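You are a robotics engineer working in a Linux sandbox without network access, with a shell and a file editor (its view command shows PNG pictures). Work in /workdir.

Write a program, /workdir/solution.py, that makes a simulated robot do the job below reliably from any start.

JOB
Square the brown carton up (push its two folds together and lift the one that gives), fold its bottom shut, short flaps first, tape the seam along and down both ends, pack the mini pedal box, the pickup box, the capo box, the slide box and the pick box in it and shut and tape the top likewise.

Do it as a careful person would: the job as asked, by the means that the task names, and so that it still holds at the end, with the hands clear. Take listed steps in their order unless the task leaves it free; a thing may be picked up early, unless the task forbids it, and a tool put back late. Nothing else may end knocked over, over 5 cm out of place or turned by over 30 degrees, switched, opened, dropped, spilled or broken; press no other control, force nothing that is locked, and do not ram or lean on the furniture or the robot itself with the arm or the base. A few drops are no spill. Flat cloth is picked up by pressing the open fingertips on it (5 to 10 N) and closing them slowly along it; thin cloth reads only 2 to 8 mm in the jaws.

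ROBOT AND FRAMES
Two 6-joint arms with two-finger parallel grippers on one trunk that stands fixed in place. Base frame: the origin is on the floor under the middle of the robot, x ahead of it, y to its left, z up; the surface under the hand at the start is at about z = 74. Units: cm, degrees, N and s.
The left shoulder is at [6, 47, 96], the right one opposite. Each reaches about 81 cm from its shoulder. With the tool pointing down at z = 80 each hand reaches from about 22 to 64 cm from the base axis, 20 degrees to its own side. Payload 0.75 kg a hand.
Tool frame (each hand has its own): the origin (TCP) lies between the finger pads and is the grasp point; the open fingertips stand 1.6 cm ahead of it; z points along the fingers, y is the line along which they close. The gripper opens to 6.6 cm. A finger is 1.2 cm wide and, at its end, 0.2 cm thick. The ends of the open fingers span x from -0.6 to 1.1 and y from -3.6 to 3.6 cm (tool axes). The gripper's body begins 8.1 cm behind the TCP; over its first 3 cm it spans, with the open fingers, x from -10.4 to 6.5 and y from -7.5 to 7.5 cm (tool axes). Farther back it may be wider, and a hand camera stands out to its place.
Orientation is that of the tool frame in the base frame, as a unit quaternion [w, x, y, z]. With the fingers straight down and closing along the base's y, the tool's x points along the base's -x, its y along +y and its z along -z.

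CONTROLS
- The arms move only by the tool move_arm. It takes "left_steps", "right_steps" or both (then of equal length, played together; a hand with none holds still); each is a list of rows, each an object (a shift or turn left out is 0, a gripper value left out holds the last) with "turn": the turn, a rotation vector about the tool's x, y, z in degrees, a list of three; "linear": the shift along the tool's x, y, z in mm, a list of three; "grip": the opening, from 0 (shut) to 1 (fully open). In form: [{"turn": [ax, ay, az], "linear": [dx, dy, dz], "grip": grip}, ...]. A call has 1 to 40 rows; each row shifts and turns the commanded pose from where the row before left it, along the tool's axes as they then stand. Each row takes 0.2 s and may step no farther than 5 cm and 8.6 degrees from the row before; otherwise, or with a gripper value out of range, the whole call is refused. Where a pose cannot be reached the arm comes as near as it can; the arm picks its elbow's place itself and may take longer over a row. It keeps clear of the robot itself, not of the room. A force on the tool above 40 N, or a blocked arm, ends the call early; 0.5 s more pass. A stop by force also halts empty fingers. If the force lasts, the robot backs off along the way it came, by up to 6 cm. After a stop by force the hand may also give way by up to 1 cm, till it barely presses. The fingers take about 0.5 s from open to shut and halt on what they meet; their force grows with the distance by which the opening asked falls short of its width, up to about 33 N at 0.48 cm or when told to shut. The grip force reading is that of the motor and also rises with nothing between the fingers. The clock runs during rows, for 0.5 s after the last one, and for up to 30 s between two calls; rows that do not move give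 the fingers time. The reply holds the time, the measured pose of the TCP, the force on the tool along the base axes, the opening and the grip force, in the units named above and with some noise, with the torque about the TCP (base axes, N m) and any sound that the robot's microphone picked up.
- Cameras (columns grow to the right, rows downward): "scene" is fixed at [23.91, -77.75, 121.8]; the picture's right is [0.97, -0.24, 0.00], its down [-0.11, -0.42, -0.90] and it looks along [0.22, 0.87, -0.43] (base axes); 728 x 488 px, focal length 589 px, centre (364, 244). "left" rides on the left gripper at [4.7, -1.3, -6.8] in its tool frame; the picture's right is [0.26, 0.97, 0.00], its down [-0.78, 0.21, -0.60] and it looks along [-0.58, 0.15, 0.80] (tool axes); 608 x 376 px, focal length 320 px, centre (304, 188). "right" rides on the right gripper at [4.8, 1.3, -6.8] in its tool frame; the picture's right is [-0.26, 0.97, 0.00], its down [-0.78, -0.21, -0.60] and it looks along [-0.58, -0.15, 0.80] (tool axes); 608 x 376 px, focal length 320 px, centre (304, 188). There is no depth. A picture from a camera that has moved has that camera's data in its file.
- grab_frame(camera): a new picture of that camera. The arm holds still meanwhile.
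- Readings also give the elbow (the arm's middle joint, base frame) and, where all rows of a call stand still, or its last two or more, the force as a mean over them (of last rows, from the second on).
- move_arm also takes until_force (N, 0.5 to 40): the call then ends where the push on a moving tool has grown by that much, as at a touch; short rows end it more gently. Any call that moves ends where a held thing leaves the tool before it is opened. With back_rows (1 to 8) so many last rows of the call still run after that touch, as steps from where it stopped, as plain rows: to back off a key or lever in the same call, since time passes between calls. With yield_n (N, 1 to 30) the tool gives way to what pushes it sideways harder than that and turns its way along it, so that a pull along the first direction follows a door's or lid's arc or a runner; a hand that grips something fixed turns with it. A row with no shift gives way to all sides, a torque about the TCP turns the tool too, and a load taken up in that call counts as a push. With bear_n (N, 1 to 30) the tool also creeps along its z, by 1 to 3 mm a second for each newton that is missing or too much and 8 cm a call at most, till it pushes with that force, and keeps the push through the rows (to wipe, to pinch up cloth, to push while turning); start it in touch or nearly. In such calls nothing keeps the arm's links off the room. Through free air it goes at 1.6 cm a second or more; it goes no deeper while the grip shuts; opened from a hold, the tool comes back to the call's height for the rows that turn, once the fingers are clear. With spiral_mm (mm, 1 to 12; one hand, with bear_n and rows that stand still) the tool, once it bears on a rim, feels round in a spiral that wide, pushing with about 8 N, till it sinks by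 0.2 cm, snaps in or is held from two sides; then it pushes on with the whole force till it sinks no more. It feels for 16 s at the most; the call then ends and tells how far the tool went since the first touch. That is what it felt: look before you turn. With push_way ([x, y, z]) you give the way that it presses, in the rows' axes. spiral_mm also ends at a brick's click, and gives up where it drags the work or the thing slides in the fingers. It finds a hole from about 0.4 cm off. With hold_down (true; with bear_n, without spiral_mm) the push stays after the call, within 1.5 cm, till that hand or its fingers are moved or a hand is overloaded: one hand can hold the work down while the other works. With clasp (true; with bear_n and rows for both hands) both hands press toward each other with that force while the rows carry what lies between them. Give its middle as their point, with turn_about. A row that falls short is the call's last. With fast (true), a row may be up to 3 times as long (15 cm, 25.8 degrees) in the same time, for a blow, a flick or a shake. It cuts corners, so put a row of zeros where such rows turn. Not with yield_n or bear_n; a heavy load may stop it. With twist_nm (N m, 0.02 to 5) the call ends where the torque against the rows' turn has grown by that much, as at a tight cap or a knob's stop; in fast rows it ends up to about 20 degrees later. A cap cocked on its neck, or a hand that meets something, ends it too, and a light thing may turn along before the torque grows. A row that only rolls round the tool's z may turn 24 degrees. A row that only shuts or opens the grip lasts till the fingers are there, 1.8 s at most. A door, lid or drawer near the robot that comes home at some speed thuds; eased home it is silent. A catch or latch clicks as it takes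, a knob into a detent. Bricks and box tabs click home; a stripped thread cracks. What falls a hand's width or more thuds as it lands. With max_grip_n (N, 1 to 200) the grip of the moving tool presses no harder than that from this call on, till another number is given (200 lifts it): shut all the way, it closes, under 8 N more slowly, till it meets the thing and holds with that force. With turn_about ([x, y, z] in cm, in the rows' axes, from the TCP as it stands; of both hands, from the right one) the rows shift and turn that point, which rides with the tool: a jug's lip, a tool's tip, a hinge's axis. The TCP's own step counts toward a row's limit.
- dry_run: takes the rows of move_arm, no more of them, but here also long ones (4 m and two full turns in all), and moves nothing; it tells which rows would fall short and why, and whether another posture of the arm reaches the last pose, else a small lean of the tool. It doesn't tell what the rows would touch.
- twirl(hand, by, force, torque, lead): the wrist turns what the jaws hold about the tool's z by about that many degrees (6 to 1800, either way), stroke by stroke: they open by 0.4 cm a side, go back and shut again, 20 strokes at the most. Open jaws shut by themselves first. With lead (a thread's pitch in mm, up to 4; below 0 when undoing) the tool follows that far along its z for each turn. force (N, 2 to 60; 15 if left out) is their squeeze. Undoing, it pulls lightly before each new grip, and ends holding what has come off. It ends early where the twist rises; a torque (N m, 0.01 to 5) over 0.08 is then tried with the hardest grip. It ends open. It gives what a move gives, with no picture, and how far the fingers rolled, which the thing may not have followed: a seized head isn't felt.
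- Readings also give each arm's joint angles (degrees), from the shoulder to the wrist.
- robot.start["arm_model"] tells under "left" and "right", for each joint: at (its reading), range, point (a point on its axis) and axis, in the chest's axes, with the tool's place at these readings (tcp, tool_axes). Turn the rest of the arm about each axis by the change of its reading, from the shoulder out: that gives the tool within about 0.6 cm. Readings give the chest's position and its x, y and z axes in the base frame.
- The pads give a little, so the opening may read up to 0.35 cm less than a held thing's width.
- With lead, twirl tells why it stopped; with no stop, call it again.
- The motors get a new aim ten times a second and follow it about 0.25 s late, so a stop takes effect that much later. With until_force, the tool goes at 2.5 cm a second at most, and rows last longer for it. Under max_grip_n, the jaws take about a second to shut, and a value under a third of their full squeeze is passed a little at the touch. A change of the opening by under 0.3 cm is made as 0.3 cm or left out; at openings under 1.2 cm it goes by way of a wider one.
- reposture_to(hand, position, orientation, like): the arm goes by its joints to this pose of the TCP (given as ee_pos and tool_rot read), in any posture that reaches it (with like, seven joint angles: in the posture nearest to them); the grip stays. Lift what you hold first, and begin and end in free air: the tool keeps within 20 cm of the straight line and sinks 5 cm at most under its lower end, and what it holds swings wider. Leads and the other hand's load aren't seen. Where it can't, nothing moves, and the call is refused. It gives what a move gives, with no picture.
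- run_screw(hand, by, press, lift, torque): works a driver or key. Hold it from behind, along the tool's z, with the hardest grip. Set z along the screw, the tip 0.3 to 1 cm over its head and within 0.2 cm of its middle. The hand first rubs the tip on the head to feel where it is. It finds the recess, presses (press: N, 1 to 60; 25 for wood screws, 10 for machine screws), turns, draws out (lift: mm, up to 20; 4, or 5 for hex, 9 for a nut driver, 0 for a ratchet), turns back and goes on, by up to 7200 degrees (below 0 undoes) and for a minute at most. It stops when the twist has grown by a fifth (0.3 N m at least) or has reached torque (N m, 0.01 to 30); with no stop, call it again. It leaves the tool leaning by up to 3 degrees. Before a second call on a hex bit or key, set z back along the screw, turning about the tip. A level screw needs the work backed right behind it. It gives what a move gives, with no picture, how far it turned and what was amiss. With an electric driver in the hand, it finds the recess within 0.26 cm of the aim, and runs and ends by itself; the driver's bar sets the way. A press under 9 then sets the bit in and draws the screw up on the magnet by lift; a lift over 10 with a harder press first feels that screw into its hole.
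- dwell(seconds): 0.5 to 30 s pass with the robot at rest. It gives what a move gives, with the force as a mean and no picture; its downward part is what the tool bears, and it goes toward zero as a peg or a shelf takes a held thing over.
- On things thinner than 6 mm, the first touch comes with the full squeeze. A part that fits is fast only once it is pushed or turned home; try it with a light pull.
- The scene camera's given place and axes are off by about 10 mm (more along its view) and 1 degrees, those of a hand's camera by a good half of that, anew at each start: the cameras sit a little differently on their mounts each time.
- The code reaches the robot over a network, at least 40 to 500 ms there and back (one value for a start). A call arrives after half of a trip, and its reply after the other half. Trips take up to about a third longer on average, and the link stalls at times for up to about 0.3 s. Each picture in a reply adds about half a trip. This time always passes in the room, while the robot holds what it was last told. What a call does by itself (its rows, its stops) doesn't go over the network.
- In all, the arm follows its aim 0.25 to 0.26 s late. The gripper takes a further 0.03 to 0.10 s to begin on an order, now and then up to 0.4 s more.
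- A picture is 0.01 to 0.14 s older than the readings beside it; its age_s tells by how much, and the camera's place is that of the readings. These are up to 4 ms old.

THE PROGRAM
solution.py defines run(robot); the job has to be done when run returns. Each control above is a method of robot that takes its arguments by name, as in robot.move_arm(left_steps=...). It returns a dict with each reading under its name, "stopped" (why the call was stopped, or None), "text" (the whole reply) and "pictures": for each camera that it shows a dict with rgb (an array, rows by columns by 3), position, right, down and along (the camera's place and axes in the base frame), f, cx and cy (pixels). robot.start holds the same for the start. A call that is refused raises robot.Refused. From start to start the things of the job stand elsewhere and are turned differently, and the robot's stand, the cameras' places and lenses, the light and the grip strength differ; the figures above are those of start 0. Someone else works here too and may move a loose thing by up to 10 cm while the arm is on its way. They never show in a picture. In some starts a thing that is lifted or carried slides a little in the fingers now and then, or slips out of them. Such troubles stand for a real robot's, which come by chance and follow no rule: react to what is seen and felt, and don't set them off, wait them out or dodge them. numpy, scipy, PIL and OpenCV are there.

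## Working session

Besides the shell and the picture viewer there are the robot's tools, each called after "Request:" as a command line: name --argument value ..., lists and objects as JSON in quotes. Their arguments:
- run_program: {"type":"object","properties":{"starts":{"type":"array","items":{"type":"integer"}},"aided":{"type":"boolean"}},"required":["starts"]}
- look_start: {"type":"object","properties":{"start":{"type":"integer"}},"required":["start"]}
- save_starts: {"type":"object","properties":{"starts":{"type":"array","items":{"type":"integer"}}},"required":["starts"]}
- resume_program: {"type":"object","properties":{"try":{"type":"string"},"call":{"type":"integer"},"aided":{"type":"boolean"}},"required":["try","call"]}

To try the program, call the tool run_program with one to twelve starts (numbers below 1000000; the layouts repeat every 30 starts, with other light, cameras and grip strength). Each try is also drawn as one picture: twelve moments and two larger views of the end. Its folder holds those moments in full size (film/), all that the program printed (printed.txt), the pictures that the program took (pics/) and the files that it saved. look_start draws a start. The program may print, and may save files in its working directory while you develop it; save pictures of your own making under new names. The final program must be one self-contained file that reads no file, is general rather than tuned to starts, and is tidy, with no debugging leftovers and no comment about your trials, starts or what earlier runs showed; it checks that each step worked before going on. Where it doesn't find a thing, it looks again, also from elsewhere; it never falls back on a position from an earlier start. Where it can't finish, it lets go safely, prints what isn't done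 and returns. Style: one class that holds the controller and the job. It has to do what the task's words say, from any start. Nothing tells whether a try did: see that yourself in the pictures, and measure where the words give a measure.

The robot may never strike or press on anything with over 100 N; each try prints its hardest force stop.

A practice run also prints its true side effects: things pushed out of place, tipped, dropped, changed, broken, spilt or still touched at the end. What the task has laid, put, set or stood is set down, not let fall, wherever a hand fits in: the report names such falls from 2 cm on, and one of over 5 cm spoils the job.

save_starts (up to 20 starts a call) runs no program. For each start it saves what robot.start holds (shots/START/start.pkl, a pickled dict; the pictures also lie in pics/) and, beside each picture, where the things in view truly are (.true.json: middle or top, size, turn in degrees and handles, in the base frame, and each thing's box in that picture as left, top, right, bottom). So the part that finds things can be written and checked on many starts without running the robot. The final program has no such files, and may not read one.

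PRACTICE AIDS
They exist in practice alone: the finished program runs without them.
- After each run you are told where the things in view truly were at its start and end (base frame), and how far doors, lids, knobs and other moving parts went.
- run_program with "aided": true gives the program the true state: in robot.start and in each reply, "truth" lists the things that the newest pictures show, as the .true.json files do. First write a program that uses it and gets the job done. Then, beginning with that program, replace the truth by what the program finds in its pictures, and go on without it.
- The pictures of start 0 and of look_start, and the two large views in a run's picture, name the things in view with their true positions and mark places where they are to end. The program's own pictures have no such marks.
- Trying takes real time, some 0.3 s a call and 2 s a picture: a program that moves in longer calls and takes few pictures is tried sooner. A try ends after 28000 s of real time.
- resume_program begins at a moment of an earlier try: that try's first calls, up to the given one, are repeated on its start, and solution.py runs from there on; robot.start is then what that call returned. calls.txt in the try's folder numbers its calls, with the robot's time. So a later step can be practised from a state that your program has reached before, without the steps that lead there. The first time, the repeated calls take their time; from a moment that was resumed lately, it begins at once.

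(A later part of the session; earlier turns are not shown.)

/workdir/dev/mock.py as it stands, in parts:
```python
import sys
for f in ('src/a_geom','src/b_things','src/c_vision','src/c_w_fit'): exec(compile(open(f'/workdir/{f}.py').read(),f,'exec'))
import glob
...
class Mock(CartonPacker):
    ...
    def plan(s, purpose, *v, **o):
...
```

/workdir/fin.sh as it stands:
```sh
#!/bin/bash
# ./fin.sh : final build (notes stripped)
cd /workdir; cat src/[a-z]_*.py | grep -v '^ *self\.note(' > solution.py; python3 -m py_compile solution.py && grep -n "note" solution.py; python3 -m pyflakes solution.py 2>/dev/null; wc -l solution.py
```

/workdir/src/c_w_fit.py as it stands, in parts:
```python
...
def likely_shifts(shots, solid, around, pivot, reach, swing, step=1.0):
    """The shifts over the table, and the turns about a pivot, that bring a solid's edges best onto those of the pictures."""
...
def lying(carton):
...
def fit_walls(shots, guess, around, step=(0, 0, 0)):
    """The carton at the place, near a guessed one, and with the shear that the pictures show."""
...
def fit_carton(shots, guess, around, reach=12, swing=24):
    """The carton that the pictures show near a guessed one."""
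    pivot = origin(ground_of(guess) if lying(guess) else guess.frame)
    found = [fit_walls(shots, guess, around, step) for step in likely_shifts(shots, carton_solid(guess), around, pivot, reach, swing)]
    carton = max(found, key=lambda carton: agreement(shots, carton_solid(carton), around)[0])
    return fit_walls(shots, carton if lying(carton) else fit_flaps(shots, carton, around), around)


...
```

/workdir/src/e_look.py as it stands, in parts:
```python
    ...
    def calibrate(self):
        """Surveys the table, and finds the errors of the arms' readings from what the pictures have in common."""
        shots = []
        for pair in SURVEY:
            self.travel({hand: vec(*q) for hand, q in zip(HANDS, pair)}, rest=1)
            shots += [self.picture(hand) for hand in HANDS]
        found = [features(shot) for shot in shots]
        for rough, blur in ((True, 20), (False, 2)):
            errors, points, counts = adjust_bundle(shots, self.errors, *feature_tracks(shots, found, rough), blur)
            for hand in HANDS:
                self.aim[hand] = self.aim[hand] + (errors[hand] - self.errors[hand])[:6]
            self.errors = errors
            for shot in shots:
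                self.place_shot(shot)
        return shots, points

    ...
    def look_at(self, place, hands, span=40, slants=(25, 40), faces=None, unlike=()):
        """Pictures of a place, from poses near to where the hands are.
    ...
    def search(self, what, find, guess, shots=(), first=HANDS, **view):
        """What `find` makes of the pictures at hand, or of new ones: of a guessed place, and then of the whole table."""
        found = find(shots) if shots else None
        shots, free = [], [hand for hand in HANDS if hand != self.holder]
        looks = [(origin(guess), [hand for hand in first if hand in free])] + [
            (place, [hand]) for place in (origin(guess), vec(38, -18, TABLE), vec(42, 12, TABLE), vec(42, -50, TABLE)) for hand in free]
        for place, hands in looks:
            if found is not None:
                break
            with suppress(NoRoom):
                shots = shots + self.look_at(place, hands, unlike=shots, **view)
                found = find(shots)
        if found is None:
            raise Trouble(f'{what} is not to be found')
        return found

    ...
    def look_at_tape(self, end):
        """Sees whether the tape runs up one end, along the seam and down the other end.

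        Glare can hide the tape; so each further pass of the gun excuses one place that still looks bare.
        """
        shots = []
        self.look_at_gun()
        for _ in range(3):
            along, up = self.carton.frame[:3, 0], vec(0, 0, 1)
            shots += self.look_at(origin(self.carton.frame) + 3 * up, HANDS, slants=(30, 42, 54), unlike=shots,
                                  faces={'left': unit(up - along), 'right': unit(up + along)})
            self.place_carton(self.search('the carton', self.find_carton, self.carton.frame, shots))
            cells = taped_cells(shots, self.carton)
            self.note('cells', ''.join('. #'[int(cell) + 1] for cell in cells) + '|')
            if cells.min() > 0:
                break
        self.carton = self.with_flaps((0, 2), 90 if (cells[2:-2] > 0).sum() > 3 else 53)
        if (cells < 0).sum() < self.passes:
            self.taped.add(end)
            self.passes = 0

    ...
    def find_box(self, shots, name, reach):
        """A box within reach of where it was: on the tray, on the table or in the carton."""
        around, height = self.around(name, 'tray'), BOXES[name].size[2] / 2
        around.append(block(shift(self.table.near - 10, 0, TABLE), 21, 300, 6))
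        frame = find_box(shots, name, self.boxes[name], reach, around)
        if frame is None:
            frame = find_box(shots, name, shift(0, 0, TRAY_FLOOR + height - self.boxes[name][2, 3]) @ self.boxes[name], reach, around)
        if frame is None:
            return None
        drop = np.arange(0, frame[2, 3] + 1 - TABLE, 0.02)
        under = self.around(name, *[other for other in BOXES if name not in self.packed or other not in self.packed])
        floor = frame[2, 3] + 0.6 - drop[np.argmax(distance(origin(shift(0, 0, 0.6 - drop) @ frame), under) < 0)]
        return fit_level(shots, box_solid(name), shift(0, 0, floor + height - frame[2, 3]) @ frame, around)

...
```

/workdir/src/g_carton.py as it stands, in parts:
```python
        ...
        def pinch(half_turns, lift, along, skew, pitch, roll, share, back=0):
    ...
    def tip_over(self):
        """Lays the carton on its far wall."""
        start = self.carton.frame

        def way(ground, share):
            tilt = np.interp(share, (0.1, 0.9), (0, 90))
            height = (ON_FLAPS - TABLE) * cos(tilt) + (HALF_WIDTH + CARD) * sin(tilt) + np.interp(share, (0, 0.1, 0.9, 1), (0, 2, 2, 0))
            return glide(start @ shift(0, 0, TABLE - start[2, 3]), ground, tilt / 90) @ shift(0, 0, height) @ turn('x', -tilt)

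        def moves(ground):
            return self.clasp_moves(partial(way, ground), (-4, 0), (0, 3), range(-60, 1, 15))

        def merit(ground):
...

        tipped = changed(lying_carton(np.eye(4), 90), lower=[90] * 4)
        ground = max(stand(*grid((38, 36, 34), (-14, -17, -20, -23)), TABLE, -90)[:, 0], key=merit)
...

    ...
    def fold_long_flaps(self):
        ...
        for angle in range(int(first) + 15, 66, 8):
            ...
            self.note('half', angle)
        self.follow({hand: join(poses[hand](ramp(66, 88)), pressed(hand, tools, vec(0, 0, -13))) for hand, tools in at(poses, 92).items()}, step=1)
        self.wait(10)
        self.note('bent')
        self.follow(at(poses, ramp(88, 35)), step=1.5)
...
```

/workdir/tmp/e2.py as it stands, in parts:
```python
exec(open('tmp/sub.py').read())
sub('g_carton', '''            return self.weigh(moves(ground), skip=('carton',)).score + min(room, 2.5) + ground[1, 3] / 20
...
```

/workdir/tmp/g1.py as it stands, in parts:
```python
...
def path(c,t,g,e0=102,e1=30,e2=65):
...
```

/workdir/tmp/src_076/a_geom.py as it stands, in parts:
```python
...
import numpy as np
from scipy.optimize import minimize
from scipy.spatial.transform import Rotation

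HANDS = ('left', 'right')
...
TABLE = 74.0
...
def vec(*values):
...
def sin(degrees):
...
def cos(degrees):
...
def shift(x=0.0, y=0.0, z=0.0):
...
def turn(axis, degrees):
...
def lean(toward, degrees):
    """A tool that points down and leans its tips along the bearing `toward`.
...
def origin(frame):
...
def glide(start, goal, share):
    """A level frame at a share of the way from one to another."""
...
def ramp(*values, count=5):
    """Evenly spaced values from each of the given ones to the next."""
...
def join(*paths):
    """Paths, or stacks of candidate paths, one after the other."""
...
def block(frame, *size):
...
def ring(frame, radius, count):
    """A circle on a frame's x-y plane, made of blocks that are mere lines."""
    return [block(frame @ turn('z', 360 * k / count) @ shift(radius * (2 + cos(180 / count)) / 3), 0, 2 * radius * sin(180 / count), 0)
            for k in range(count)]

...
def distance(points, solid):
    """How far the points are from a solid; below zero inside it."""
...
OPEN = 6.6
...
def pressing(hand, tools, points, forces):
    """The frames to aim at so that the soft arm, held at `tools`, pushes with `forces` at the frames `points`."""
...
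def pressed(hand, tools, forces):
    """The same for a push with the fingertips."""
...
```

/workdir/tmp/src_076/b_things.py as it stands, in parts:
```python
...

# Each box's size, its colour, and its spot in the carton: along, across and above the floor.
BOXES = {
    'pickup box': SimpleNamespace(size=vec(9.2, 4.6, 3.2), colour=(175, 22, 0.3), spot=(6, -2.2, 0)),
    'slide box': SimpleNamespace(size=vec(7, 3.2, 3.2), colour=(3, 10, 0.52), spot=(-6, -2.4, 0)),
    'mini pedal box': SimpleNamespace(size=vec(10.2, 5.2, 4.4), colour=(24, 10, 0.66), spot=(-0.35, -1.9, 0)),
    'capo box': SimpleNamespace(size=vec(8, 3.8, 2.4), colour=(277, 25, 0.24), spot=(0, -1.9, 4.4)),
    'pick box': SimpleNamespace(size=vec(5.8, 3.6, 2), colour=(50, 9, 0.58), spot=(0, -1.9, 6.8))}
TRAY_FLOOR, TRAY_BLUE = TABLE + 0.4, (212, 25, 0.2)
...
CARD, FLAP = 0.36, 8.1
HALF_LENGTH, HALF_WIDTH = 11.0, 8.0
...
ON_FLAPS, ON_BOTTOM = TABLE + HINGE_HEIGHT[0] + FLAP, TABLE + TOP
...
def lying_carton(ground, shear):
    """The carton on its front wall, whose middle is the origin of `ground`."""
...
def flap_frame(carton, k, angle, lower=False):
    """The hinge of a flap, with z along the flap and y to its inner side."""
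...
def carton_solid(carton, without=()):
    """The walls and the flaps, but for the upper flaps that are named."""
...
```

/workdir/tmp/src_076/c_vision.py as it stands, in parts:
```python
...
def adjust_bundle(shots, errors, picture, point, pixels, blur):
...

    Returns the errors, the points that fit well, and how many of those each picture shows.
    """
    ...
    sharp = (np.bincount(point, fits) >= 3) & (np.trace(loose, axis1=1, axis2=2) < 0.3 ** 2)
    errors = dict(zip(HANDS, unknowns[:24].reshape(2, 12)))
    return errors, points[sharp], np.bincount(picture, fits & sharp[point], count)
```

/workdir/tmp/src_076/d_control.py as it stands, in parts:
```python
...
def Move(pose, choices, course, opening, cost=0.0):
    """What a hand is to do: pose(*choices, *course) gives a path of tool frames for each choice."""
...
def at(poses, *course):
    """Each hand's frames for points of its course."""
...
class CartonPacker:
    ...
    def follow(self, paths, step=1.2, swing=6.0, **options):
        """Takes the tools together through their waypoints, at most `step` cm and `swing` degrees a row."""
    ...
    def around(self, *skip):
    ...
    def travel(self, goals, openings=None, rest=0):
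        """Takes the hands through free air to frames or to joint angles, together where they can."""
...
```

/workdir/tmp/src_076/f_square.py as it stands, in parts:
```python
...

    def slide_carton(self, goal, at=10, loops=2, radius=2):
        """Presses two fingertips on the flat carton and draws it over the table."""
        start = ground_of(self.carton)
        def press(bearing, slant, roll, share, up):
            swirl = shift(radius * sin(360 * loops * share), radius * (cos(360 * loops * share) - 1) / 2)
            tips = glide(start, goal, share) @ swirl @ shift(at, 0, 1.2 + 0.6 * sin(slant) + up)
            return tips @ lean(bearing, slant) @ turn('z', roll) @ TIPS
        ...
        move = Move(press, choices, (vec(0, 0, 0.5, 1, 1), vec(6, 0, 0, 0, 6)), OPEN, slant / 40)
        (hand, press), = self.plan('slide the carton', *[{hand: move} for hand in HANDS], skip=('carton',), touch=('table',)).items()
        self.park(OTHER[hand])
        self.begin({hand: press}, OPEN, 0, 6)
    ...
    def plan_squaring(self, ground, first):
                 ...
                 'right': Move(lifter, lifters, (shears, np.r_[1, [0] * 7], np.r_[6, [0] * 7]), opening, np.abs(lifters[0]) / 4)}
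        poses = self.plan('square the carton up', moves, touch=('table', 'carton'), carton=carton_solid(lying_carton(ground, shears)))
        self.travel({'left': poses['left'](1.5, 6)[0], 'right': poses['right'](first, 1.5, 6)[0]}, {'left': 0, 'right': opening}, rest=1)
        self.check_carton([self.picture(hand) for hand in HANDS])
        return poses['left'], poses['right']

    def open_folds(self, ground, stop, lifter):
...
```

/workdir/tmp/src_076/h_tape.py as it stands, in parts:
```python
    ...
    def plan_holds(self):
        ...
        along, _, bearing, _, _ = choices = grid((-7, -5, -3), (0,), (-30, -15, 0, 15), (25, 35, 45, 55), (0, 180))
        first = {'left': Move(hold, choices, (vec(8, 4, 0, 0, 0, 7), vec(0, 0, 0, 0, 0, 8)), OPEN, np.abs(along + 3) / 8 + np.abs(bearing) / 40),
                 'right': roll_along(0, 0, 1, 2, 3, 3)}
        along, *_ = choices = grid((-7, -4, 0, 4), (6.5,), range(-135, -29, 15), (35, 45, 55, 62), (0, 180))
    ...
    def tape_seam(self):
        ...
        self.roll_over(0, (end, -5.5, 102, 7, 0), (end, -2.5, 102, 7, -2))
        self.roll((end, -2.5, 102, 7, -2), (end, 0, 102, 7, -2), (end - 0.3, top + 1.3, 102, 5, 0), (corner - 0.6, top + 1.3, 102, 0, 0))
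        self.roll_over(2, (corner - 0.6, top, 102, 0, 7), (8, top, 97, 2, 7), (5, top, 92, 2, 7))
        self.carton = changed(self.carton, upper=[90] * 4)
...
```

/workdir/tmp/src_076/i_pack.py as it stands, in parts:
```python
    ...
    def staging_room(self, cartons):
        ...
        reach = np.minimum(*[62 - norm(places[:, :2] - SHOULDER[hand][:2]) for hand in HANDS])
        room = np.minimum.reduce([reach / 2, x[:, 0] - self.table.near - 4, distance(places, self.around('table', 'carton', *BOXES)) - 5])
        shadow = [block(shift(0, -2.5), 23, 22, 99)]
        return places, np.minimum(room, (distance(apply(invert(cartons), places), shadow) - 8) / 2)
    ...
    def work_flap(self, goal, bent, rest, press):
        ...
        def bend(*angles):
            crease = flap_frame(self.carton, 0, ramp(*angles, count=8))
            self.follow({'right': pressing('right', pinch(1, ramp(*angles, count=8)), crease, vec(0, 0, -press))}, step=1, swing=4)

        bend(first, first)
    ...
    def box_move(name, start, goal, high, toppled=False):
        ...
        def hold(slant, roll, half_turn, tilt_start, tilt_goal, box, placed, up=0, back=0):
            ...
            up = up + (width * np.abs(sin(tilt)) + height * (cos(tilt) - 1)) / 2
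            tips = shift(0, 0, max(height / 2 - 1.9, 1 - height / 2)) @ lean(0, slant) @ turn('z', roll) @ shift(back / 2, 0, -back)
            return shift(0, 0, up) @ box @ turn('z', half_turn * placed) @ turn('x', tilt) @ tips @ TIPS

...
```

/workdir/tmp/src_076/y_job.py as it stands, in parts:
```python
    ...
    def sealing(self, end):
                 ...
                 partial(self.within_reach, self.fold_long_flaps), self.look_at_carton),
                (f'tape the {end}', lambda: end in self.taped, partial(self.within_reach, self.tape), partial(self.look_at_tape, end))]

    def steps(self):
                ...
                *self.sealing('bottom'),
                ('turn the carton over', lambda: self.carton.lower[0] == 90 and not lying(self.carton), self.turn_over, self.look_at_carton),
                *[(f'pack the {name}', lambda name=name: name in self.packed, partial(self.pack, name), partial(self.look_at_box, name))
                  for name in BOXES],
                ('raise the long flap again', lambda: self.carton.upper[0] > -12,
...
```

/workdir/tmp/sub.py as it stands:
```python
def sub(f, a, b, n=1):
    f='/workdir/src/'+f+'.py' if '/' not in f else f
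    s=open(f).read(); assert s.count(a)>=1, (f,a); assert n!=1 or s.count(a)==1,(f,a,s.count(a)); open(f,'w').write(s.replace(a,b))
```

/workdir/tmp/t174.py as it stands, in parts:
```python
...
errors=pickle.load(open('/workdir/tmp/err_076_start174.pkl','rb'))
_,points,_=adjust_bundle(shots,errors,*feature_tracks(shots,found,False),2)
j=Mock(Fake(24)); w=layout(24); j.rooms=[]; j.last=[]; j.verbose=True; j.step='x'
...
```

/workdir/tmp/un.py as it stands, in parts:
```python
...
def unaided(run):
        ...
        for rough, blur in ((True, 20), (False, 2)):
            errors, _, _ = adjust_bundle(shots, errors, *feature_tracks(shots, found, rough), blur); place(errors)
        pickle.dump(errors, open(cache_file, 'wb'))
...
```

```bash
cd /workdir && cat > tmp/e3.py <<'E'
exec(open('tmp/sub.py').read())
sub('a_geom','from scipy.optimize import minimize\n','')
sub('a_geom','''    return [block(frame @ turn('z', 360 * k / count) @ shift(radius * (2 + cos(180 / count)) / 3), 0, 2 * radius * sin(180 / count), 0)
            for k in range(count)]''','''    out, length = radius * (2 + cos(180 / count)) / 3, 2 * radius * sin(180 / count)
    return [block(frame @ turn('z', 360 * k / count) @ shift(out), 0, length, 0) for k in range(count)]''')
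sub('c_vision','''    Returns the errors, the points that fit well, and how many of those each picture shows.''','''    Returns the errors, and the points that fit well.''')
sub('c_vision','''    errors = dict(zip(HANDS, unknowns[:24].reshape(2, 12)))
    return errors, points[sharp], np.bincount(picture, fits & sharp[point], count)''','''    return dict(zip(HANDS, unknowns[:24].reshape(2, 12))), points[sharp]''')
sub('e_look','errors, points, counts = adjust_bundle','errors, points = adjust_bundle')
sub('c_w_fit','''    found = [fit_walls(shots, guess, around, step) for step in likely_shifts(shots, carton_solid(guess), around, pivot, reach, swing)]''','''    steps = likely_shifts(shots, carton_solid(guess), around, pivot, reach, swing)
    found = [fit_walls(shots, guess, around, step) for step in steps]''')
sub('e_look','''        looks = [(origin(guess), [hand for hand in first if hand in free])] + [
            (place, [hand]) for place in (origin(guess), vec(38, -18, TABLE), vec(42, 12, TABLE), vec(42, -50, TABLE)) for hand in free]
''','''        places = origin(guess), vec(38, -18, TABLE), vec(42, 12, TABLE), vec(42, -50, TABLE)
        looks = [(origin(guess), [hand for hand in first if hand in free])]
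        looks += [(place, [hand]) for place in places for hand in free]
''')
sub('e_look','''        for _ in range(3):
            shots += self.look_at(origin(gun @ shift(4)), ('left',), 32, (25, 40, 55), {'left': gun[:3, :3] @ vec(0, 0.6, 0.8)}, shots)
''','''        faces = {'left': gun[:3, :3] @ vec(0, 0.6, 0.8)}
        for _ in range(3):
            shots += self.look_at(origin(gun @ shift(4)), ('left',), 32, (25, 40, 55), faces, shots)
''')
sub('e_look','''            frame = find_box(shots, name, shift(0, 0, TRAY_FLOOR + height - self.boxes[name][2, 3]) @ self.boxes[name], reach, around)
''','''            lowered = shift(0, 0, TRAY_FLOOR + height - self.boxes[name][2, 3]) @ self.boxes[name]
            frame = find_box(shots, name, lowered, reach, around)
''')
sub('f_square','''    def slide_carton(self, goal, at=10, loops=2, radius=2):
        """Presses two fingertips on the flat carton and draws it over the table."""''','''    def slide_carton(self, goal):
        """Presses two fingertips on the flat carton and draws it over the table, circling so that it follows their turn."""''')
sub('f_square','''            swirl = shift(radius * sin(360 * loops * share), radius * (cos(360 * loops * share) - 1) / 2)
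            tips = glide(start, goal, share) @ swirl @ shift(at, 0,''','''            swirl = shift(2 * sin(720 * share), cos(720 * share) - 1)
            tips = glide(start, goal, share) @ swirl @ shift(10, 0,''')
sub('f_square','''        (hand, press), = self.plan('slide the carton', *[{hand: move} for hand in HANDS], skip=('carton',), touch=('table',)).items()
''','''        poses = self.plan('slide the carton', *[{hand: move} for hand in HANDS], skip=('carton',), touch=('table',))
        (hand, press), = poses.items()
''')
sub('f_square','''        poses = self.plan('square the carton up', moves, touch=('table', 'carton'), carton=carton_solid(lying_carton(ground, shears)))
        self.travel({'left': poses['left'](1.5, 6)[0], 'right': poses['right'](first, 1.5, 6)[0]}, {'left': 0, 'right': opening}, rest=1)
''','''        poses = self.plan('square the carton up', moves, touch=('table', 'carton'),
                          carton=carton_solid(lying_carton(ground, shears)))
        self.travel({'left': poses['left'](1.5, 6)[0], 'right': poses['right'](first, 1.5, 6)[0]},
                    {'left': 0, 'right': opening}, rest=1)
''')
sub('g_carton','''            tilt = np.interp(share, (0.1, 0.9), (0, 90))
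            height = (ON_FLAPS - TABLE) * cos(tilt) + (HALF_WIDTH + CARD) * sin(tilt) + np.interp(share, (0, 0.1, 0.9, 1), (0, 2, 2, 0))
''','''            tilt, lift = np.interp(share, (0.1, 0.9), (0, 90)), np.interp(share, (0, 0.1, 0.9, 1), (0, 2, 2, 0))
            height = (ON_FLAPS - TABLE) * cos(tilt) + (HALF_WIDTH + CARD) * sin(tilt) + lift
''')
sub('g_carton','''        self.follow({hand: join(poses[hand](ramp(66, 88)), pressed(hand, tools, vec(0, 0, -13))) for hand, tools in at(poses, 92).items()}, step=1)
''','''        self.follow({hand: join(poses[hand](ramp(66, 88)), pressed(hand, tools, vec(0, 0, -13)))
                     for hand, tools in at(poses, 92).items()}, step=1)
''')
sub('h_tape','''        first = {'left': Move(hold, choices, (vec(8, 4, 0, 0, 0, 7), vec(0, 0, 0, 0, 0, 8)), OPEN, np.abs(along + 3) / 8 + np.abs(bearing) / 40),
''','''        cost = np.abs(along + 3) / 8 + np.abs(bearing) / 40
        first = {'left': Move(hold, choices, (vec(8, 4, 0, 0, 0, 7), vec(0, 0, 0, 0, 0, 8)), OPEN, cost),
''')
sub('h_tape','''(end, 0, 102, 7, -2), (end - 0.3, top + 1.3, 102, 5, 0), (corner''','''(end, 0, 102, 7, -2),
                  (end - 0.3, top + 1.3, 102, 5, 0), (corner''')
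sub('i_pack','''        room = np.minimum.reduce([reach / 2, x[:, 0] - self.table.near - 4, distance(places, self.around('table', 'carton', *BOXES)) - 5])
''','''        clear = distance(places, self.around('table', 'carton', *BOXES))
        room = np.minimum.reduce([reach / 2, x[:, 0] - self.table.near - 4, clear - 5])
''')
sub('i_pack','''            crease = flap_frame(self.carton, 0, ramp(*angles, count=8))
            self.follow({'right': pressing('right', pinch(1, ramp(*angles, count=8)), crease, vec(0, 0, -press))}, step=1, swing=4)
''','''            angles = ramp(*angles, count=8)
            crease = flap_frame(self.carton, 0, angles)
            self.follow({'right': pressing('right', pinch(1, angles), crease, vec(0, 0, -press))}, step=1, swing=4)
''')
sub('i_pack','''            tips = shift(0, 0, max(height / 2 - 1.9, 1 - height / 2)) @ lean(0, slant) @ turn('z', roll) @ shift(back / 2, 0, -back)
''','''            level = max(height / 2 - 1.9, 1 - height / 2)
            tips = shift(0, 0, level) @ lean(0, slant) @ turn('z', roll) @ shift(back / 2, 0, -back)
''')
sub('y_job','''lambda: end in self.taped, partial(self.within_reach, self.tape), partial(''','''lambda: end in self.taped,
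                 partial(self.within_reach, self.tape), partial(''')
sub('y_job','''and not lying(self.carton), self.turn_over, self.look_at_carton),''','''and not lying(self.carton),
                 self.turn_over, self.look_at_carton),''')
sub('y_job','''lambda name=name: name in self.packed, partial(self.pack, name), partial(self.look_at_box, name))
                  for name in BOXES],''','''lambda name=name: name in self.packed,
                   partial(self.pack, name), partial(self.look_at_box, name)) for name in BOXES],''')
sub('b_things','''# Each box's size, its colour, and its spot in the carton: along, across and above the floor.
''','''# Each box's size, its colour, and its spot in the carton: along, across and above the floor.
# Those at the ends go in first, since the hand reaches the ends only over an empty middle.
''')
E
python3 tmp/e3.py; sed -i 's/errors, _, _ = adjust/errors, _ = adjust/' tmp/un.py; sed -i 's/_,points,_=adjust/_,points=adjust/' tmp/t174.py; ./fin.sh; python3 tmp/unused.py; OMP_NUM_THREADS=1 python3 dev/mock.py 5 23; cat > tmp/tc.py <<'E'
exec(open('/workdir/tmp/un.py').read())
S = unaided('076_start150'); print(len(S))
E
python3 tmp/tc.py
```

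```text
1106:        """Takes note of a thing that goes with the holding hand, given in the tool's frame."""
1430:        """Takes note of the carton's new state; the packed boxes have gone along with it."""
2293 solution.py
unused def run
unused def __init__
longest line 130 0
5 ok turnx4 965s cpu16
23 ok 912s cpu16
112
```

```bash
cd /workdir && cat > tmp/tapes.py <<'E'
import sys,glob,os,cv2,numpy as np
run=sys.argv[1]; only=sys.argv[2:]
ds=sorted(glob.glob(f'runs/{run}_start*'),key=lambda d:int(d.split('start')[1]))
rows=[]
for d in ds:
    if only and d.split('start')[1] not in only: continue
    fs=sorted([f for f in glob.glob(d+'/pics/*.png') if 'scene' not in f],key=lambda f:int(os.path.basename(f).split('_')[0]))
    n=[int(os.path.basename(f).split('_')[0]) for f in fs]; h=[os.path.basename(f).split('_')[1][0] for f in fs]
    P=[i for i in range(1,len(fs)-2) if n[i]-n[i-1]>=27 and h[i-1]=='l' and h[i]=='r' and h[i+1]=='l' and h[i+2]=='r']
    first=[i for i in P if n[i]<n[P[0]]+170 and i!=P[-1]]
    print(d,[n[i] for i in P])
    ims=[]
    for i,t in ((first[-1],'bottom'),(P[-1],'top')):
        for f in fs[i+1:i+3]:
            im=cv2.resize(cv2.imread(f)[20:330,90:520],None,fx=.8,fy=.8,interpolation=cv2.INTER_AREA)
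            cv2.putText(im,d.split('start')[1]+' '+t,(4,18),0,.6,(0,255,255),2); ims.append(im)
    rows.append(np.hstack(ims))
k=(len(rows)+1)//2
cv2.imwrite('tmp/s.png',np.vstack(rows[:k]))
if rows[k:]: cv2.imwrite('tmp/s2.png',np.vstack(rows[k:]))
E
python3 tmp/tapes.py 076
```

```text
runs/076_start150 [192, 529]
runs/076_start153 [188, 529]
runs/076_start156 [200, 517]
runs/076_start159 [202, 565]
runs/076_start162 [188, 511]
runs/076_start165 [193, 521]
runs/076_start168 [194, 716]
runs/076_start171 [199, 536]
runs/076_start174 [189, 719]
runs/076_start177 [535]Traceback (most recent call last):
  File "/workdir/tmp/tapes.py", line 13, in <module>
    for i,t in ((first[-1],'bottom'),(P[-1],'top')):
                 ~~~~~^^^^
IndexError: list index out of range
```

View /workdir/tmp/s.png

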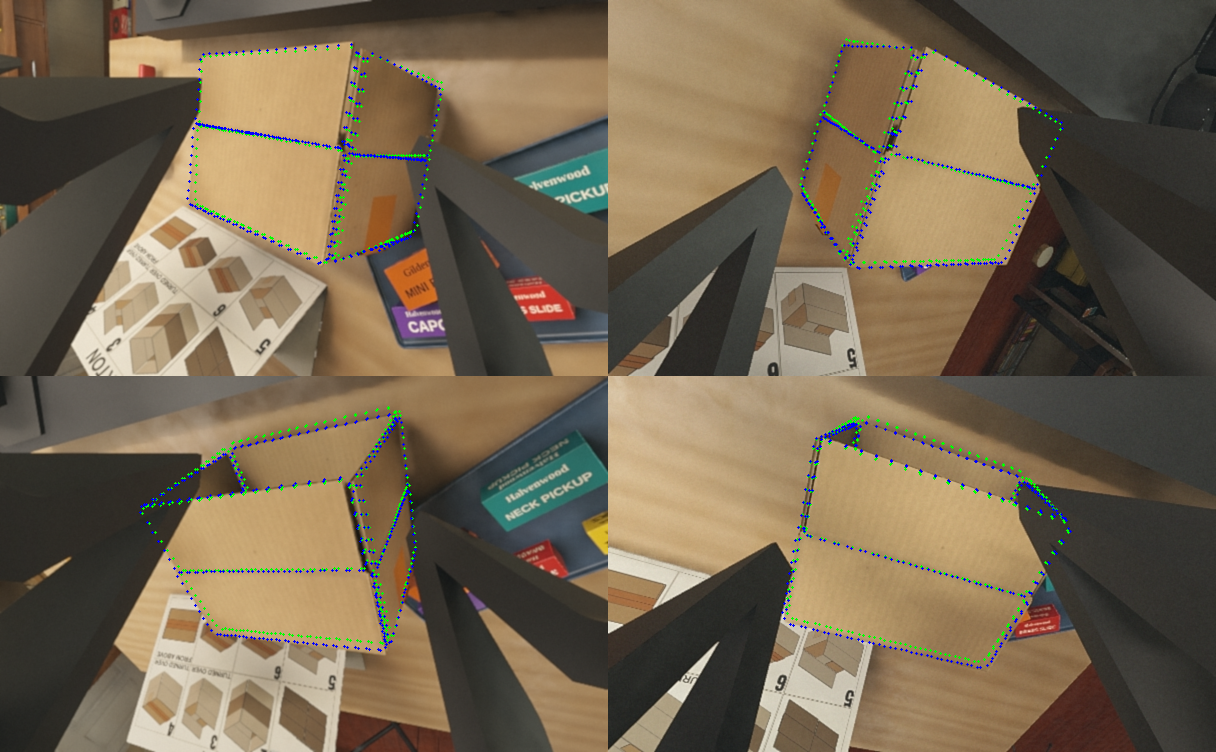

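View /workdir/tmp/s2.png

```text
The path /workdir/tmp/s2.png does not exist. Please provide a valid path.
```

```bash
cd /workdir && ls runs/076_start177/pics | grep png | tr '\n' ' ' | sed 's/.png//g; s/_left/l/g; s/_right/r/g' | cut -c1-400; P=runs/076_start177; grep -n "" $P/calls.txt | sed -n '105,190p' | awk '{printf "%s:%s ", $2, substr($4,1,1)}'
```

```text
000l 000r 000_scene 002l 003r 006l 007r 010l 011r 014l 015r 018l 019r 022l 023r 026l 027r 030l 031r 034r 036r 047r 053l 054r 058l 059r 082l 083r 087r 097l 098r 101l 102r 110l 111r 113l 114r 132l 133r 135r 138r 147r 149l 153l 194l 195r 197r 200l 201r 203l 204r 212l 213r 215l 216r 224l 225r 227l 228r 236l 237r 241r 249l 250r 254r 268l 269r 271l 274l 286l 288l 291r 298r 304r 307l 319l 322r 328r 335r 
306.1:g 306.8:g 311.6:m 312.0:g 316.3:m 316.7:g 319.2:m 320.9:m 325.6:m 327.5:m 329.8:m 338.8:m 341.3:m 341.7:g 347.3:m 347.7:g 354.8:m 360.7:m 361.1:g 364.6:m 367.7:m 370.2:m 372.3:m 374.2:m 376.6:m 380.1:m 382.4:m 384.1:m 387.0:m 389.3:m 391.0:m 394.7:m 397.8:m 401.9:m 403.6:m 407.1:m 408.9:m 412.4:m 417.1:m 418.8:m 422.3:m 424.4:m 426.1:m 428.4:m 430.8:m 434.9:m 439.0:m 441.5:m 450.7:m 452.4:m 455.2:m 457.0:m 458.7:m 464.7:m 468.0:m 468.4:g 469.0:g 474.2:m 474.6:g 479.8:m 480.2:g 480.8:g 490.7:m 491.1:g 491.7:g 495.1:m 497.0:m 501.2:m 505.5:m 508.2:m 512.0:m 512.4:g 513.0:g 522.7:m 523.1:g 523.7:g 527.2:m 528.9:m 533.0:m 537.4:m 539.9:m 542.6:m 543.0:g 543.6:g 551.9:m 552.3:g 
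```

```bash
cd /workdir && python3 - <<'E'
s=open('tmp/tapes.py').read()
s=s.replace("    first=[i for","    P=sorted(P+[i+2 for i in range(1,len(fs)-4) if n[i]-n[i-1]>=36 and ''.join(h[i-1:i+5])=='llrrlr'])\n    first=[i for")
open('tmp/tapes.py','w').write(s)
E
python3 tmp/tapes.py 076 | tail -2
```

```text
runs/076_start174 [189, 719]
runs/076_start177 [197, 535]
```

View /workdir/tmp/s.png

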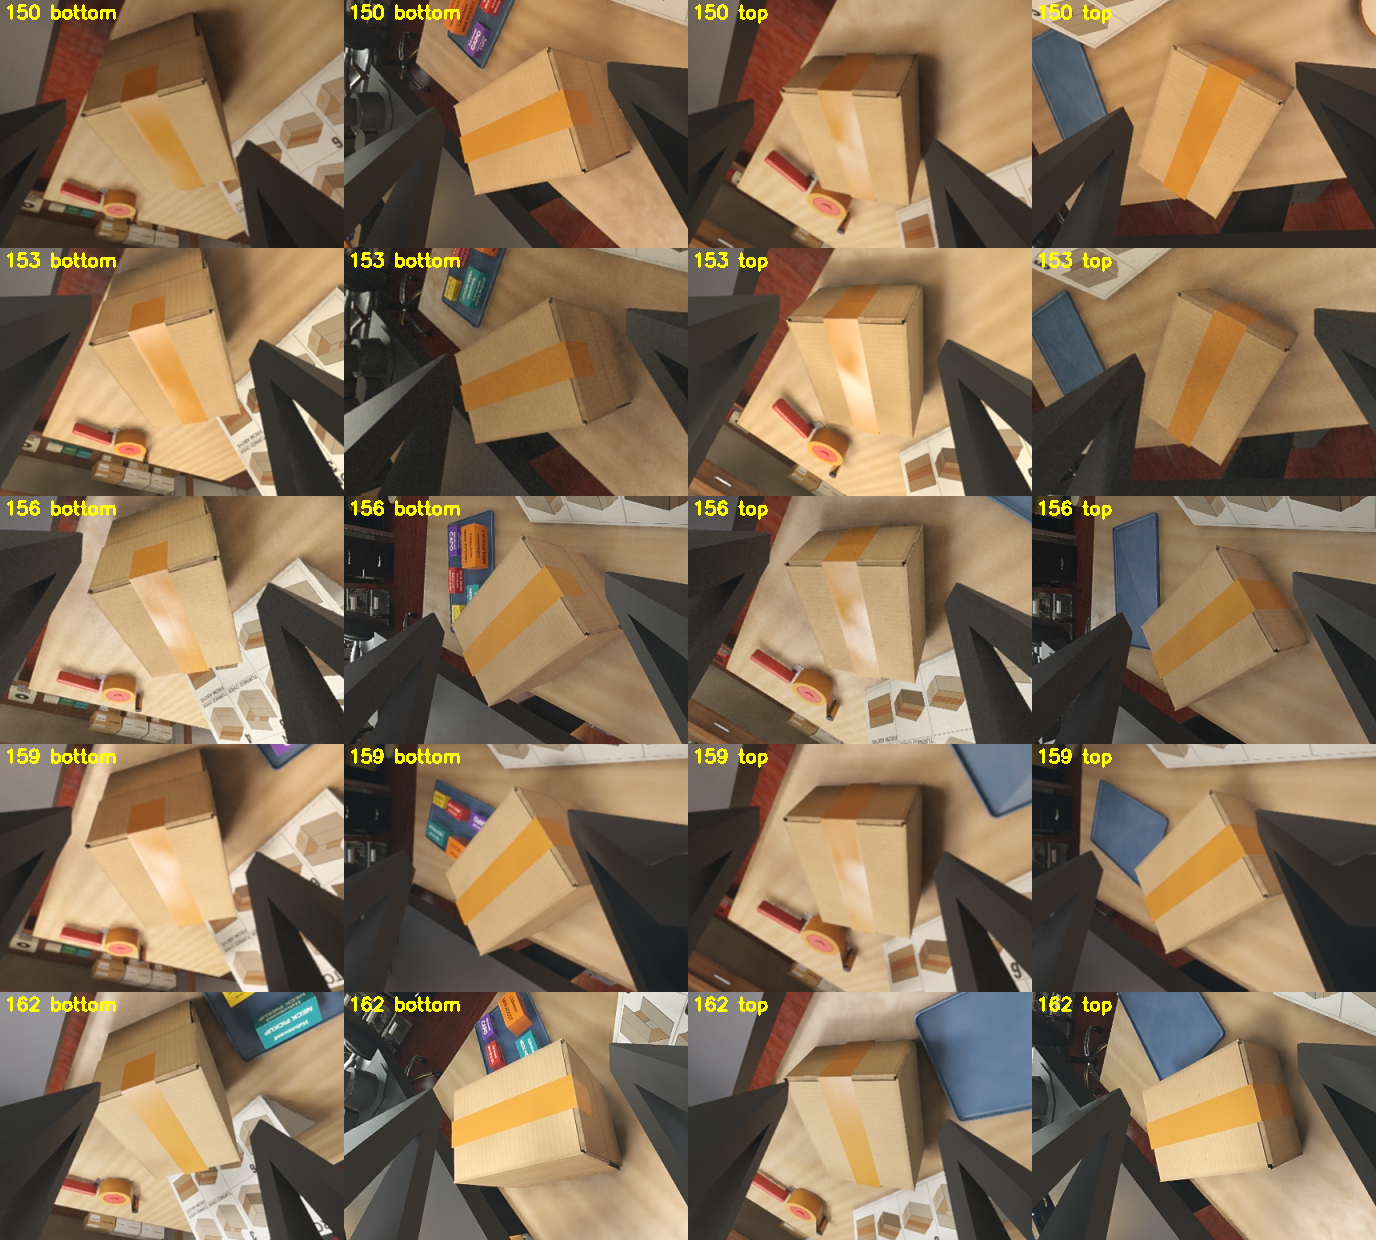

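View /workdir/tmp/s2.png

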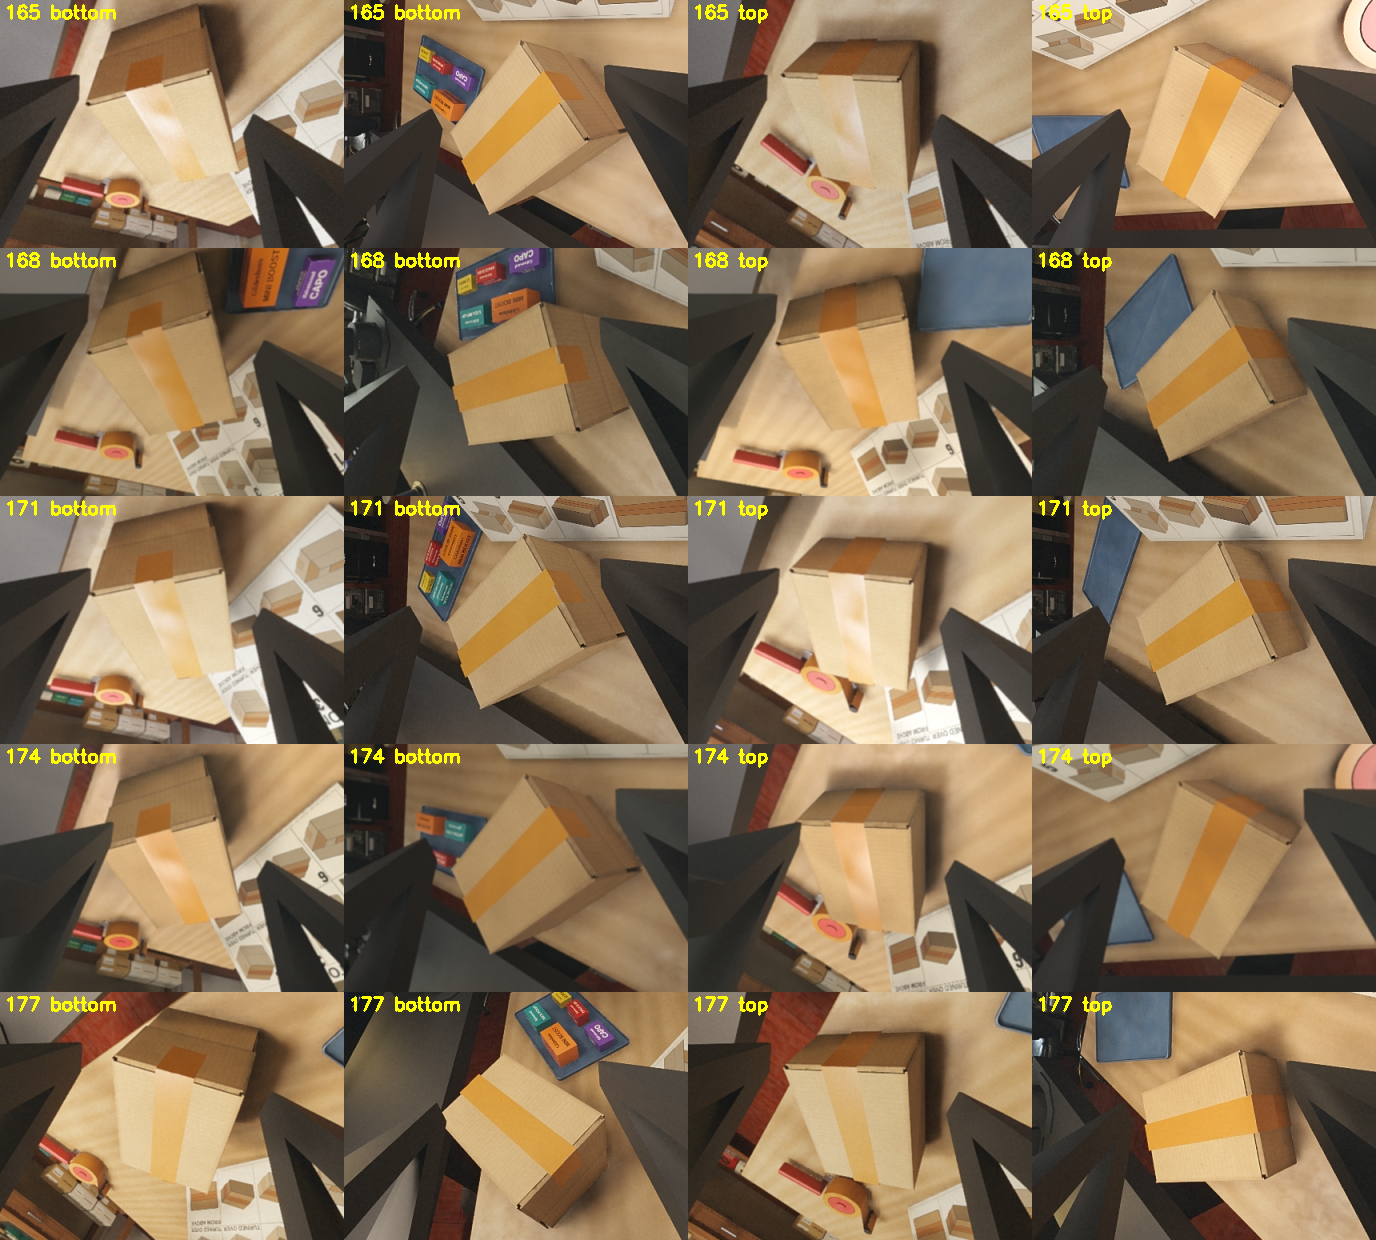

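```bash
cd /workdir; ./fin.sh | tail -1; cp solution.py tmp/sol_077.py; rm -rf tmp/src_077; cp -r src tmp/src_077
```

```text
2293 solution.py
```

Request:
run_program --starts '[181,182,184,185,187,188,190,191,193,194,198,204]' --aided false

```text
start 181: the program ran to its end; ended at 1190 s after 498 calls; force stops 0; side effects: none; picture: runs/077_start181/film.png
truly, at the start (base frame, cm): mini pedal box middle [52.8, 34.1, 76.6], turned -14.0 degrees; brown carton inside top [37.8, -13.5, 82.3], turned -77.0 degrees; pickup box middle [66.3, 30.6, 76.0], turned -14.0 degrees; capo box middle [47.6, 25.9, 75.6], turned -16.0 degrees; slide box middle [58.1, 23.2, 76.0], turned -16.0 degrees; pick box middle [67.6, 20.8, 75.4], turned -13.0 degrees; blue order tray middle [58.6, 27.8, 74.6], turned -104.0 degrees; brown carton left bottom flap middle [33.0, -11.6, 74.8], turned to 0.0 degrees (shut 90.0, open 0.0); brown carton front bottom flap middle [33.3, -14.6, 74.2], turned to 0.0 degrees (shut 90.0, open 0.0); brown carton left wall middle [41.5, -9.6, 74.8], turned to 2.0 degrees (shut 90.0, open 0.0); brown carton left top flap middle [50.0, -7.5, 74.8], turned to 0.0 degrees (shut 90.0, open 0.0); brown carton back bottom flap middle [37.0, -30.2, 75.1], turned to 0.0 degrees (shut 90.0, open 0.0); brown carton front top flap middle [51.1, -10.4, 74.2], turned to 0.0 degrees (shut 90.0, open 0.0); brown carton back wall middle [45.9, -28.0, 75.1], turned to 178.0 degrees (shut 90.0, open 0.0); brown carton right bottom flap middle [38.1, -33.0, 74.5], turned to -0.0 degrees (shut 90.0, open 0.0)
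truly, at the end (base frame, cm): brown carton middle [33.2, -18.9, 79.2], turned 134.0 degrees; brown carton front top flap middle [36.2, -16.0, 84.3], turned to 90.2 degrees (shut 90.0, open 0.0); brown carton left top flap middle [44.0, -18.3, 83.9], turned to 90.0 degrees (shut 90.0, open 0.0); red tape gun middle [45.7, -48.4, 76.9], turned 12.0 degrees; brown carton left wall middle [46.9, -21.3, 79.2], turned to 89.8 degrees (shut 90.0, open 0.0); brown carton back top flap middle [42.1, -10.3, 84.3], turned to 90.3 degrees (shut 90.0, open 0.0); brown carton right top flap middle [34.2, -8.0, 83.9], turned to 90.0 degrees (shut 90.0, open 0.0); brown carton back wall middle [45.0, -7.5, 79.2], turned to 90.2 degrees (shut 90.0, open 0.0); blue order tray middle [58.6, 27.8, 74.6], turned -104.0 degrees; brown carton right wall middle [31.4, -5.1, 79.2], turned to 89.8 degrees (shut 90.0, open 0.0)
truly, parts that move: brown carton left bottom flap turns from 90 (shut) to 0 (open) degrees: 0 at the start, 0 to 151.6 on the way, 89.7 at the end; brown carton front bottom flap turns from 90 (shut) to 0 (open) degrees: 0 at the start, 0 to 91 on the way, 90 at the end; brown carton left wall turns from 90 (shut) to 0 (open) degrees: 2 at the start, 2 to 135 on the way, 89.8 at the end; brown carton left top flap turns from 90 (shut) to 0 (open) degrees: 0 at the start, 0 to 136.8 on the way, 90 at the end; brown carton back bottom flap turns from 90 (shut) to 0 (open) degrees: 0 at the start, -7 to 90.8 on the way, 90 at the end; brown carton front top flap turns from 90 (shut) to 0 (open) degrees: 0 at the start, -84.1 to 91 on the way, 90.2 at the end; brown carton back wall turns from 90 (shut) to 0 (open) degrees: 178 at the start, 45 to 178 on the way, 90.2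 at the end; brown carton right bottom flap turns from 90 (shut) to 0 (open) degrees: -0 at the start, -0 to 142.4 on the way, 89.7 at the end
While trying to tape the bottom: what the right hand held has slipped out.
The carton is packed and taped shut.

start 182: the program ran to its end; ended at 1330 s after 540 calls; force stops 0; side effects: none; picture: runs/077_start182/film.png
truly, at the start (base frame, cm): brown carton middle [40.0, -14.0, 74.2], turned -90.0 degrees; mini pedal box middle [45.1, 31.9, 76.6], turned -38.0 degrees; brown carton inside top [35.5, -14.0, 82.3], turned -90.0 degrees; pickup box middle [56.1, 23.2, 76.0], turned -38.0 degrees; capo box middle [37.1, 26.5, 75.6], turned -40.0 degrees; slide box middle [45.5, 19.8, 76.0], turned -40.0 degrees; pick box middle [53.2, 13.7, 75.4], turned -37.0 degrees; brown carton left bottom flap middle [31.3, -11.0, 74.8], turned to 0.0 degrees (shut 90.0, open 0.0); brown carton front bottom flap middle [30.9, -14.0, 74.2], turned to 0.0 degrees (shut 90.0, open 0.0); brown carton left wall middle [40.0, -11.0, 74.8], turned to 2.0 degrees (shut 90.0, open 0.0); brown carton left top flap middle [48.7, -11.0, 74.8], turned to 0.0 degrees (shut 90.0, open 0.0); brown carton back bottom flap middle [30.9, -30.0, 75.1], turned to 0.0 degrees (shut 90.0, open 0.0); brown carton front top flap middle [49.1, -14.0, 74.2], turned to 0.0 degrees (shut 90.0, open 0.0); blue order tray middle [47.9, 23.8, 74.6], turned -128.0 degrees; brown carton back wall middle [40.0, -30.0, 75.1], turned to 178.0 degrees (shut 90.0, open 0.0); brown carton right bottom flap middle [31.3, -33.0, 74.5], turned to -0.0 degrees (shut 90.0, open 0.0)
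truly, at the end (base frame, cm): brown carton middle [32.8, -19.6, 79.2], turned 134.0 degrees; brown carton front top flap middle [35.8, -16.8, 84.3], turned to 90.2 degrees (shut 90.0, open 0.0); brown carton left top flap middle [43.6, -19.0, 83.9], turned to 90.0 degrees (shut 90.0, open 0.0); red tape gun middle [43.0, -47.3, 76.9], turned 9.0 degrees; brown carton left wall middle [46.5, -21.8, 79.2], turned to 89.4 degrees (shut 90.0, open 0.0); brown carton back top flap middle [41.5, -10.9, 84.3], turned to 90.3 degrees (shut 90.0, open 0.0); brown carton right top flap middle [33.7, -8.8, 83.9], turned to 90.0 degrees (shut 90.0, open 0.0); blue order tray middle [47.9, 23.8, 74.6], turned -128.0 degrees; brown carton front bottom flap middle [35.8, -16.8, 74.2], turned to 90.0 degrees (shut 90.0, open 0.0); brown carton back wall middle [44.4, -8.1, 79.2], turned to 90.6 degrees (shut 90.0, open 0.0); brown carton right wall middle [30.8, -5.9, 79.2], turned to 89.4 degrees (shut 90.0, open 0.0)
truly, parts that move: brown carton left bottom flap turns from 90 (shut) to 0 (open) degrees: 0 at the start, 0 to 152.7 on the way, 89.7 at the end; brown carton front bottom flap turns from 90 (shut) to 0 (open) degrees: 0 at the start, 0 to 92 on the way, 90 at the end; brown carton left wall turns from 90 (shut) to 0 (open) degrees: 2 at the start, 2 to 135 on the way, 89.4 at the end; brown carton left top flap turns from 90 (shut) to 0 (open) degrees: 0 at the start, 0 to 136.9 on the way, 90 at the end; brown carton back bottom flap turns from 90 (shut) to 0 (open) degrees: 0 at the start, -6.2 to 91.9 on the way, 90 at the end; brown carton front top flap turns from 90 (shut) to 0 (open) degrees: 0 at the start, -84.6 to 90.8 on the way, 90.2 at the end; brown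 carton back wall turns from 90 (shut) to 0 (open) degrees: 178 at the start, 45 to 178 on the way, 90.6 at the end; brown carton right bottom flap turns from 90 (shut) to 0 (open) degrees: -0 at the start, -0 to 147.8 on the way, 89.7 at the end
While trying to pack the slide box: the slide box is not between the fingers.
While trying to pack the slide box: the slide box is not to be found.
While trying to pack the slide box: the slide box is not to be found.
The carton is packed and taped shut.

start 184: the program ran to its end; ended at 1334 s after 532 calls; force stops 0; side effects: none; picture: runs/077_start184/film.png
truly, at the start (base frame, cm): mini pedal box middle [53.7, 16.9, 76.6], turned 96.0 degrees; brown carton inside top [33.5, -13.9, 82.3], turned -70.0 degrees; pickup box middle [52.4, 30.8, 76.0], turned 96.0 degrees; capo box middle [63.2, 14.8, 75.6], turned 94.0 degrees; slide box middle [62.1, 25.5, 76.0], turned 94.0 degrees; pick box middle [61.2, 35.3, 75.4], turned 97.0 degrees; brown carton left bottom flap middle [28.5, -12.6, 74.8], turned to 0.0 degrees (shut 90.0, open 0.0); brown carton left wall middle [36.7, -9.5, 74.8], turned to 2.0 degrees (shut 90.0, open 0.0); brown carton front bottom flap middle [29.2, -15.5, 74.2], turned to 0.0 degrees (shut 90.0, open 0.0); brown carton left top flap middle [44.9, -6.5, 74.8], turned to 0.0 degrees (shut 90.0, open 0.0); brown carton front top flap middle [46.3, -9.2, 74.2], turned to 0.0 degrees (shut 90.0, open 0.0); brown carton back wall middle [43.2, -27.4, 75.1], turned to 178.0 degrees (shut 90.0, open 0.0); brown carton back bottom flap middle [34.7, -30.5, 75.1], turned to 0.0 degrees (shut 90.0, open 0.0); brown carton right bottom flap middle [36.1, -33.2, 74.5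], turned to -0.0 degrees (shut 90.0, open 0.0); brown carton back top flap middle [51.8, -24.2, 75.1], turned to 0.0 degrees (shut 90.0, open 0.0); brown carton right top flap middle [52.5, -27.2, 74.5], turned to -0.0 degrees (shut 90.0, open 0.0)
truly, at the end (base frame, cm): brown carton middle [33.1, -19.4, 79.2], turned 134.0 degrees; brown carton front top flap middle [36.0, -16.5, 84.3], turned to 90.2 degrees (shut 90.0, open 0.0); brown carton left top flap middle [43.8, -18.8, 83.9], turned to 90.0 degrees (shut 90.0, open 0.0); red tape gun middle [44.3, -46.2, 76.9], turned 13.0 degrees; brown carton left wall middle [46.7, -21.7, 79.2], turned to 89.5 degrees (shut 90.0, open 0.0); brown carton back top flap middle [41.8, -10.7, 84.3], turned to 90.3 degrees (shut 90.0, open 0.0); brown carton right top flap middle [34.0, -8.5, 83.9], turned to 90.0 degrees (shut 90.0, open 0.0); brown carton front bottom flap middle [36.0, -16.5, 74.2], turned to 90.0 degrees (shut 90.0, open 0.0); brown carton back wall middle [44.7, -7.9, 79.2], turned to 90.5 degrees (shut 90.0, open 0.0); brown carton right wall middle [31.1, -5.6, 79.2], turned to 89.5 degrees (shut 90.0, open 0.0); blue order tray middle [57.6, 24.5, 74.6], turned 6.0 degrees
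truly, parts that move: brown carton left bottom flap turns from 90 (shut) to 0 (open) degrees: 0 at the start, 0 to 150.7 on the way, 89.7 at the end; brown carton left wall turns from 90 (shut) to 0 (open) degrees: 2 at the start, 2 to 135 on the way, 89.5 at the end; brown carton front bottom flap turns from 90 (shut) to 0 (open) degrees: 0 at the start, 0 to 90.9 on the way, 90 at the end; brown carton left top flap turns from 90 (shut) to 0 (open) degrees: 0 at the start, 0 to 136.9 on the way, 90 at the end; brown carton front top flap turns from 90 (shut) to 0 (open) degrees: 0 at the start, -84.5 to 90.8 on the way, 90.2 at the end; brown carton back wall turns from 90 (shut) to 0 (open) degrees: 178 at the start, 45 to 178 on the way, 90.5 at the end; brown carton back bottom flap turns from 90 (shut) to 0 (open) degrees: 0 at the start, -6.3 to 90.7 on the way, 90 at the end; brown carton right bottom flap turns from 90 (shut) to 0 (open) degrees: -0 at the start, -0 to 142.9 on the way, 89.7 at the end
While trying to pack the slide box: the slide box is not between the fingers.
While trying to pack the slide box: the slide box is not to be found.
While trying to pack the slide box: the slide box is not to be found.
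The carton is packed and taped shut.

start 185: the program ran to its end; ended at 1791 s after 642 calls; force stops 0; side effects: none; picture: runs/077_start185/film.png
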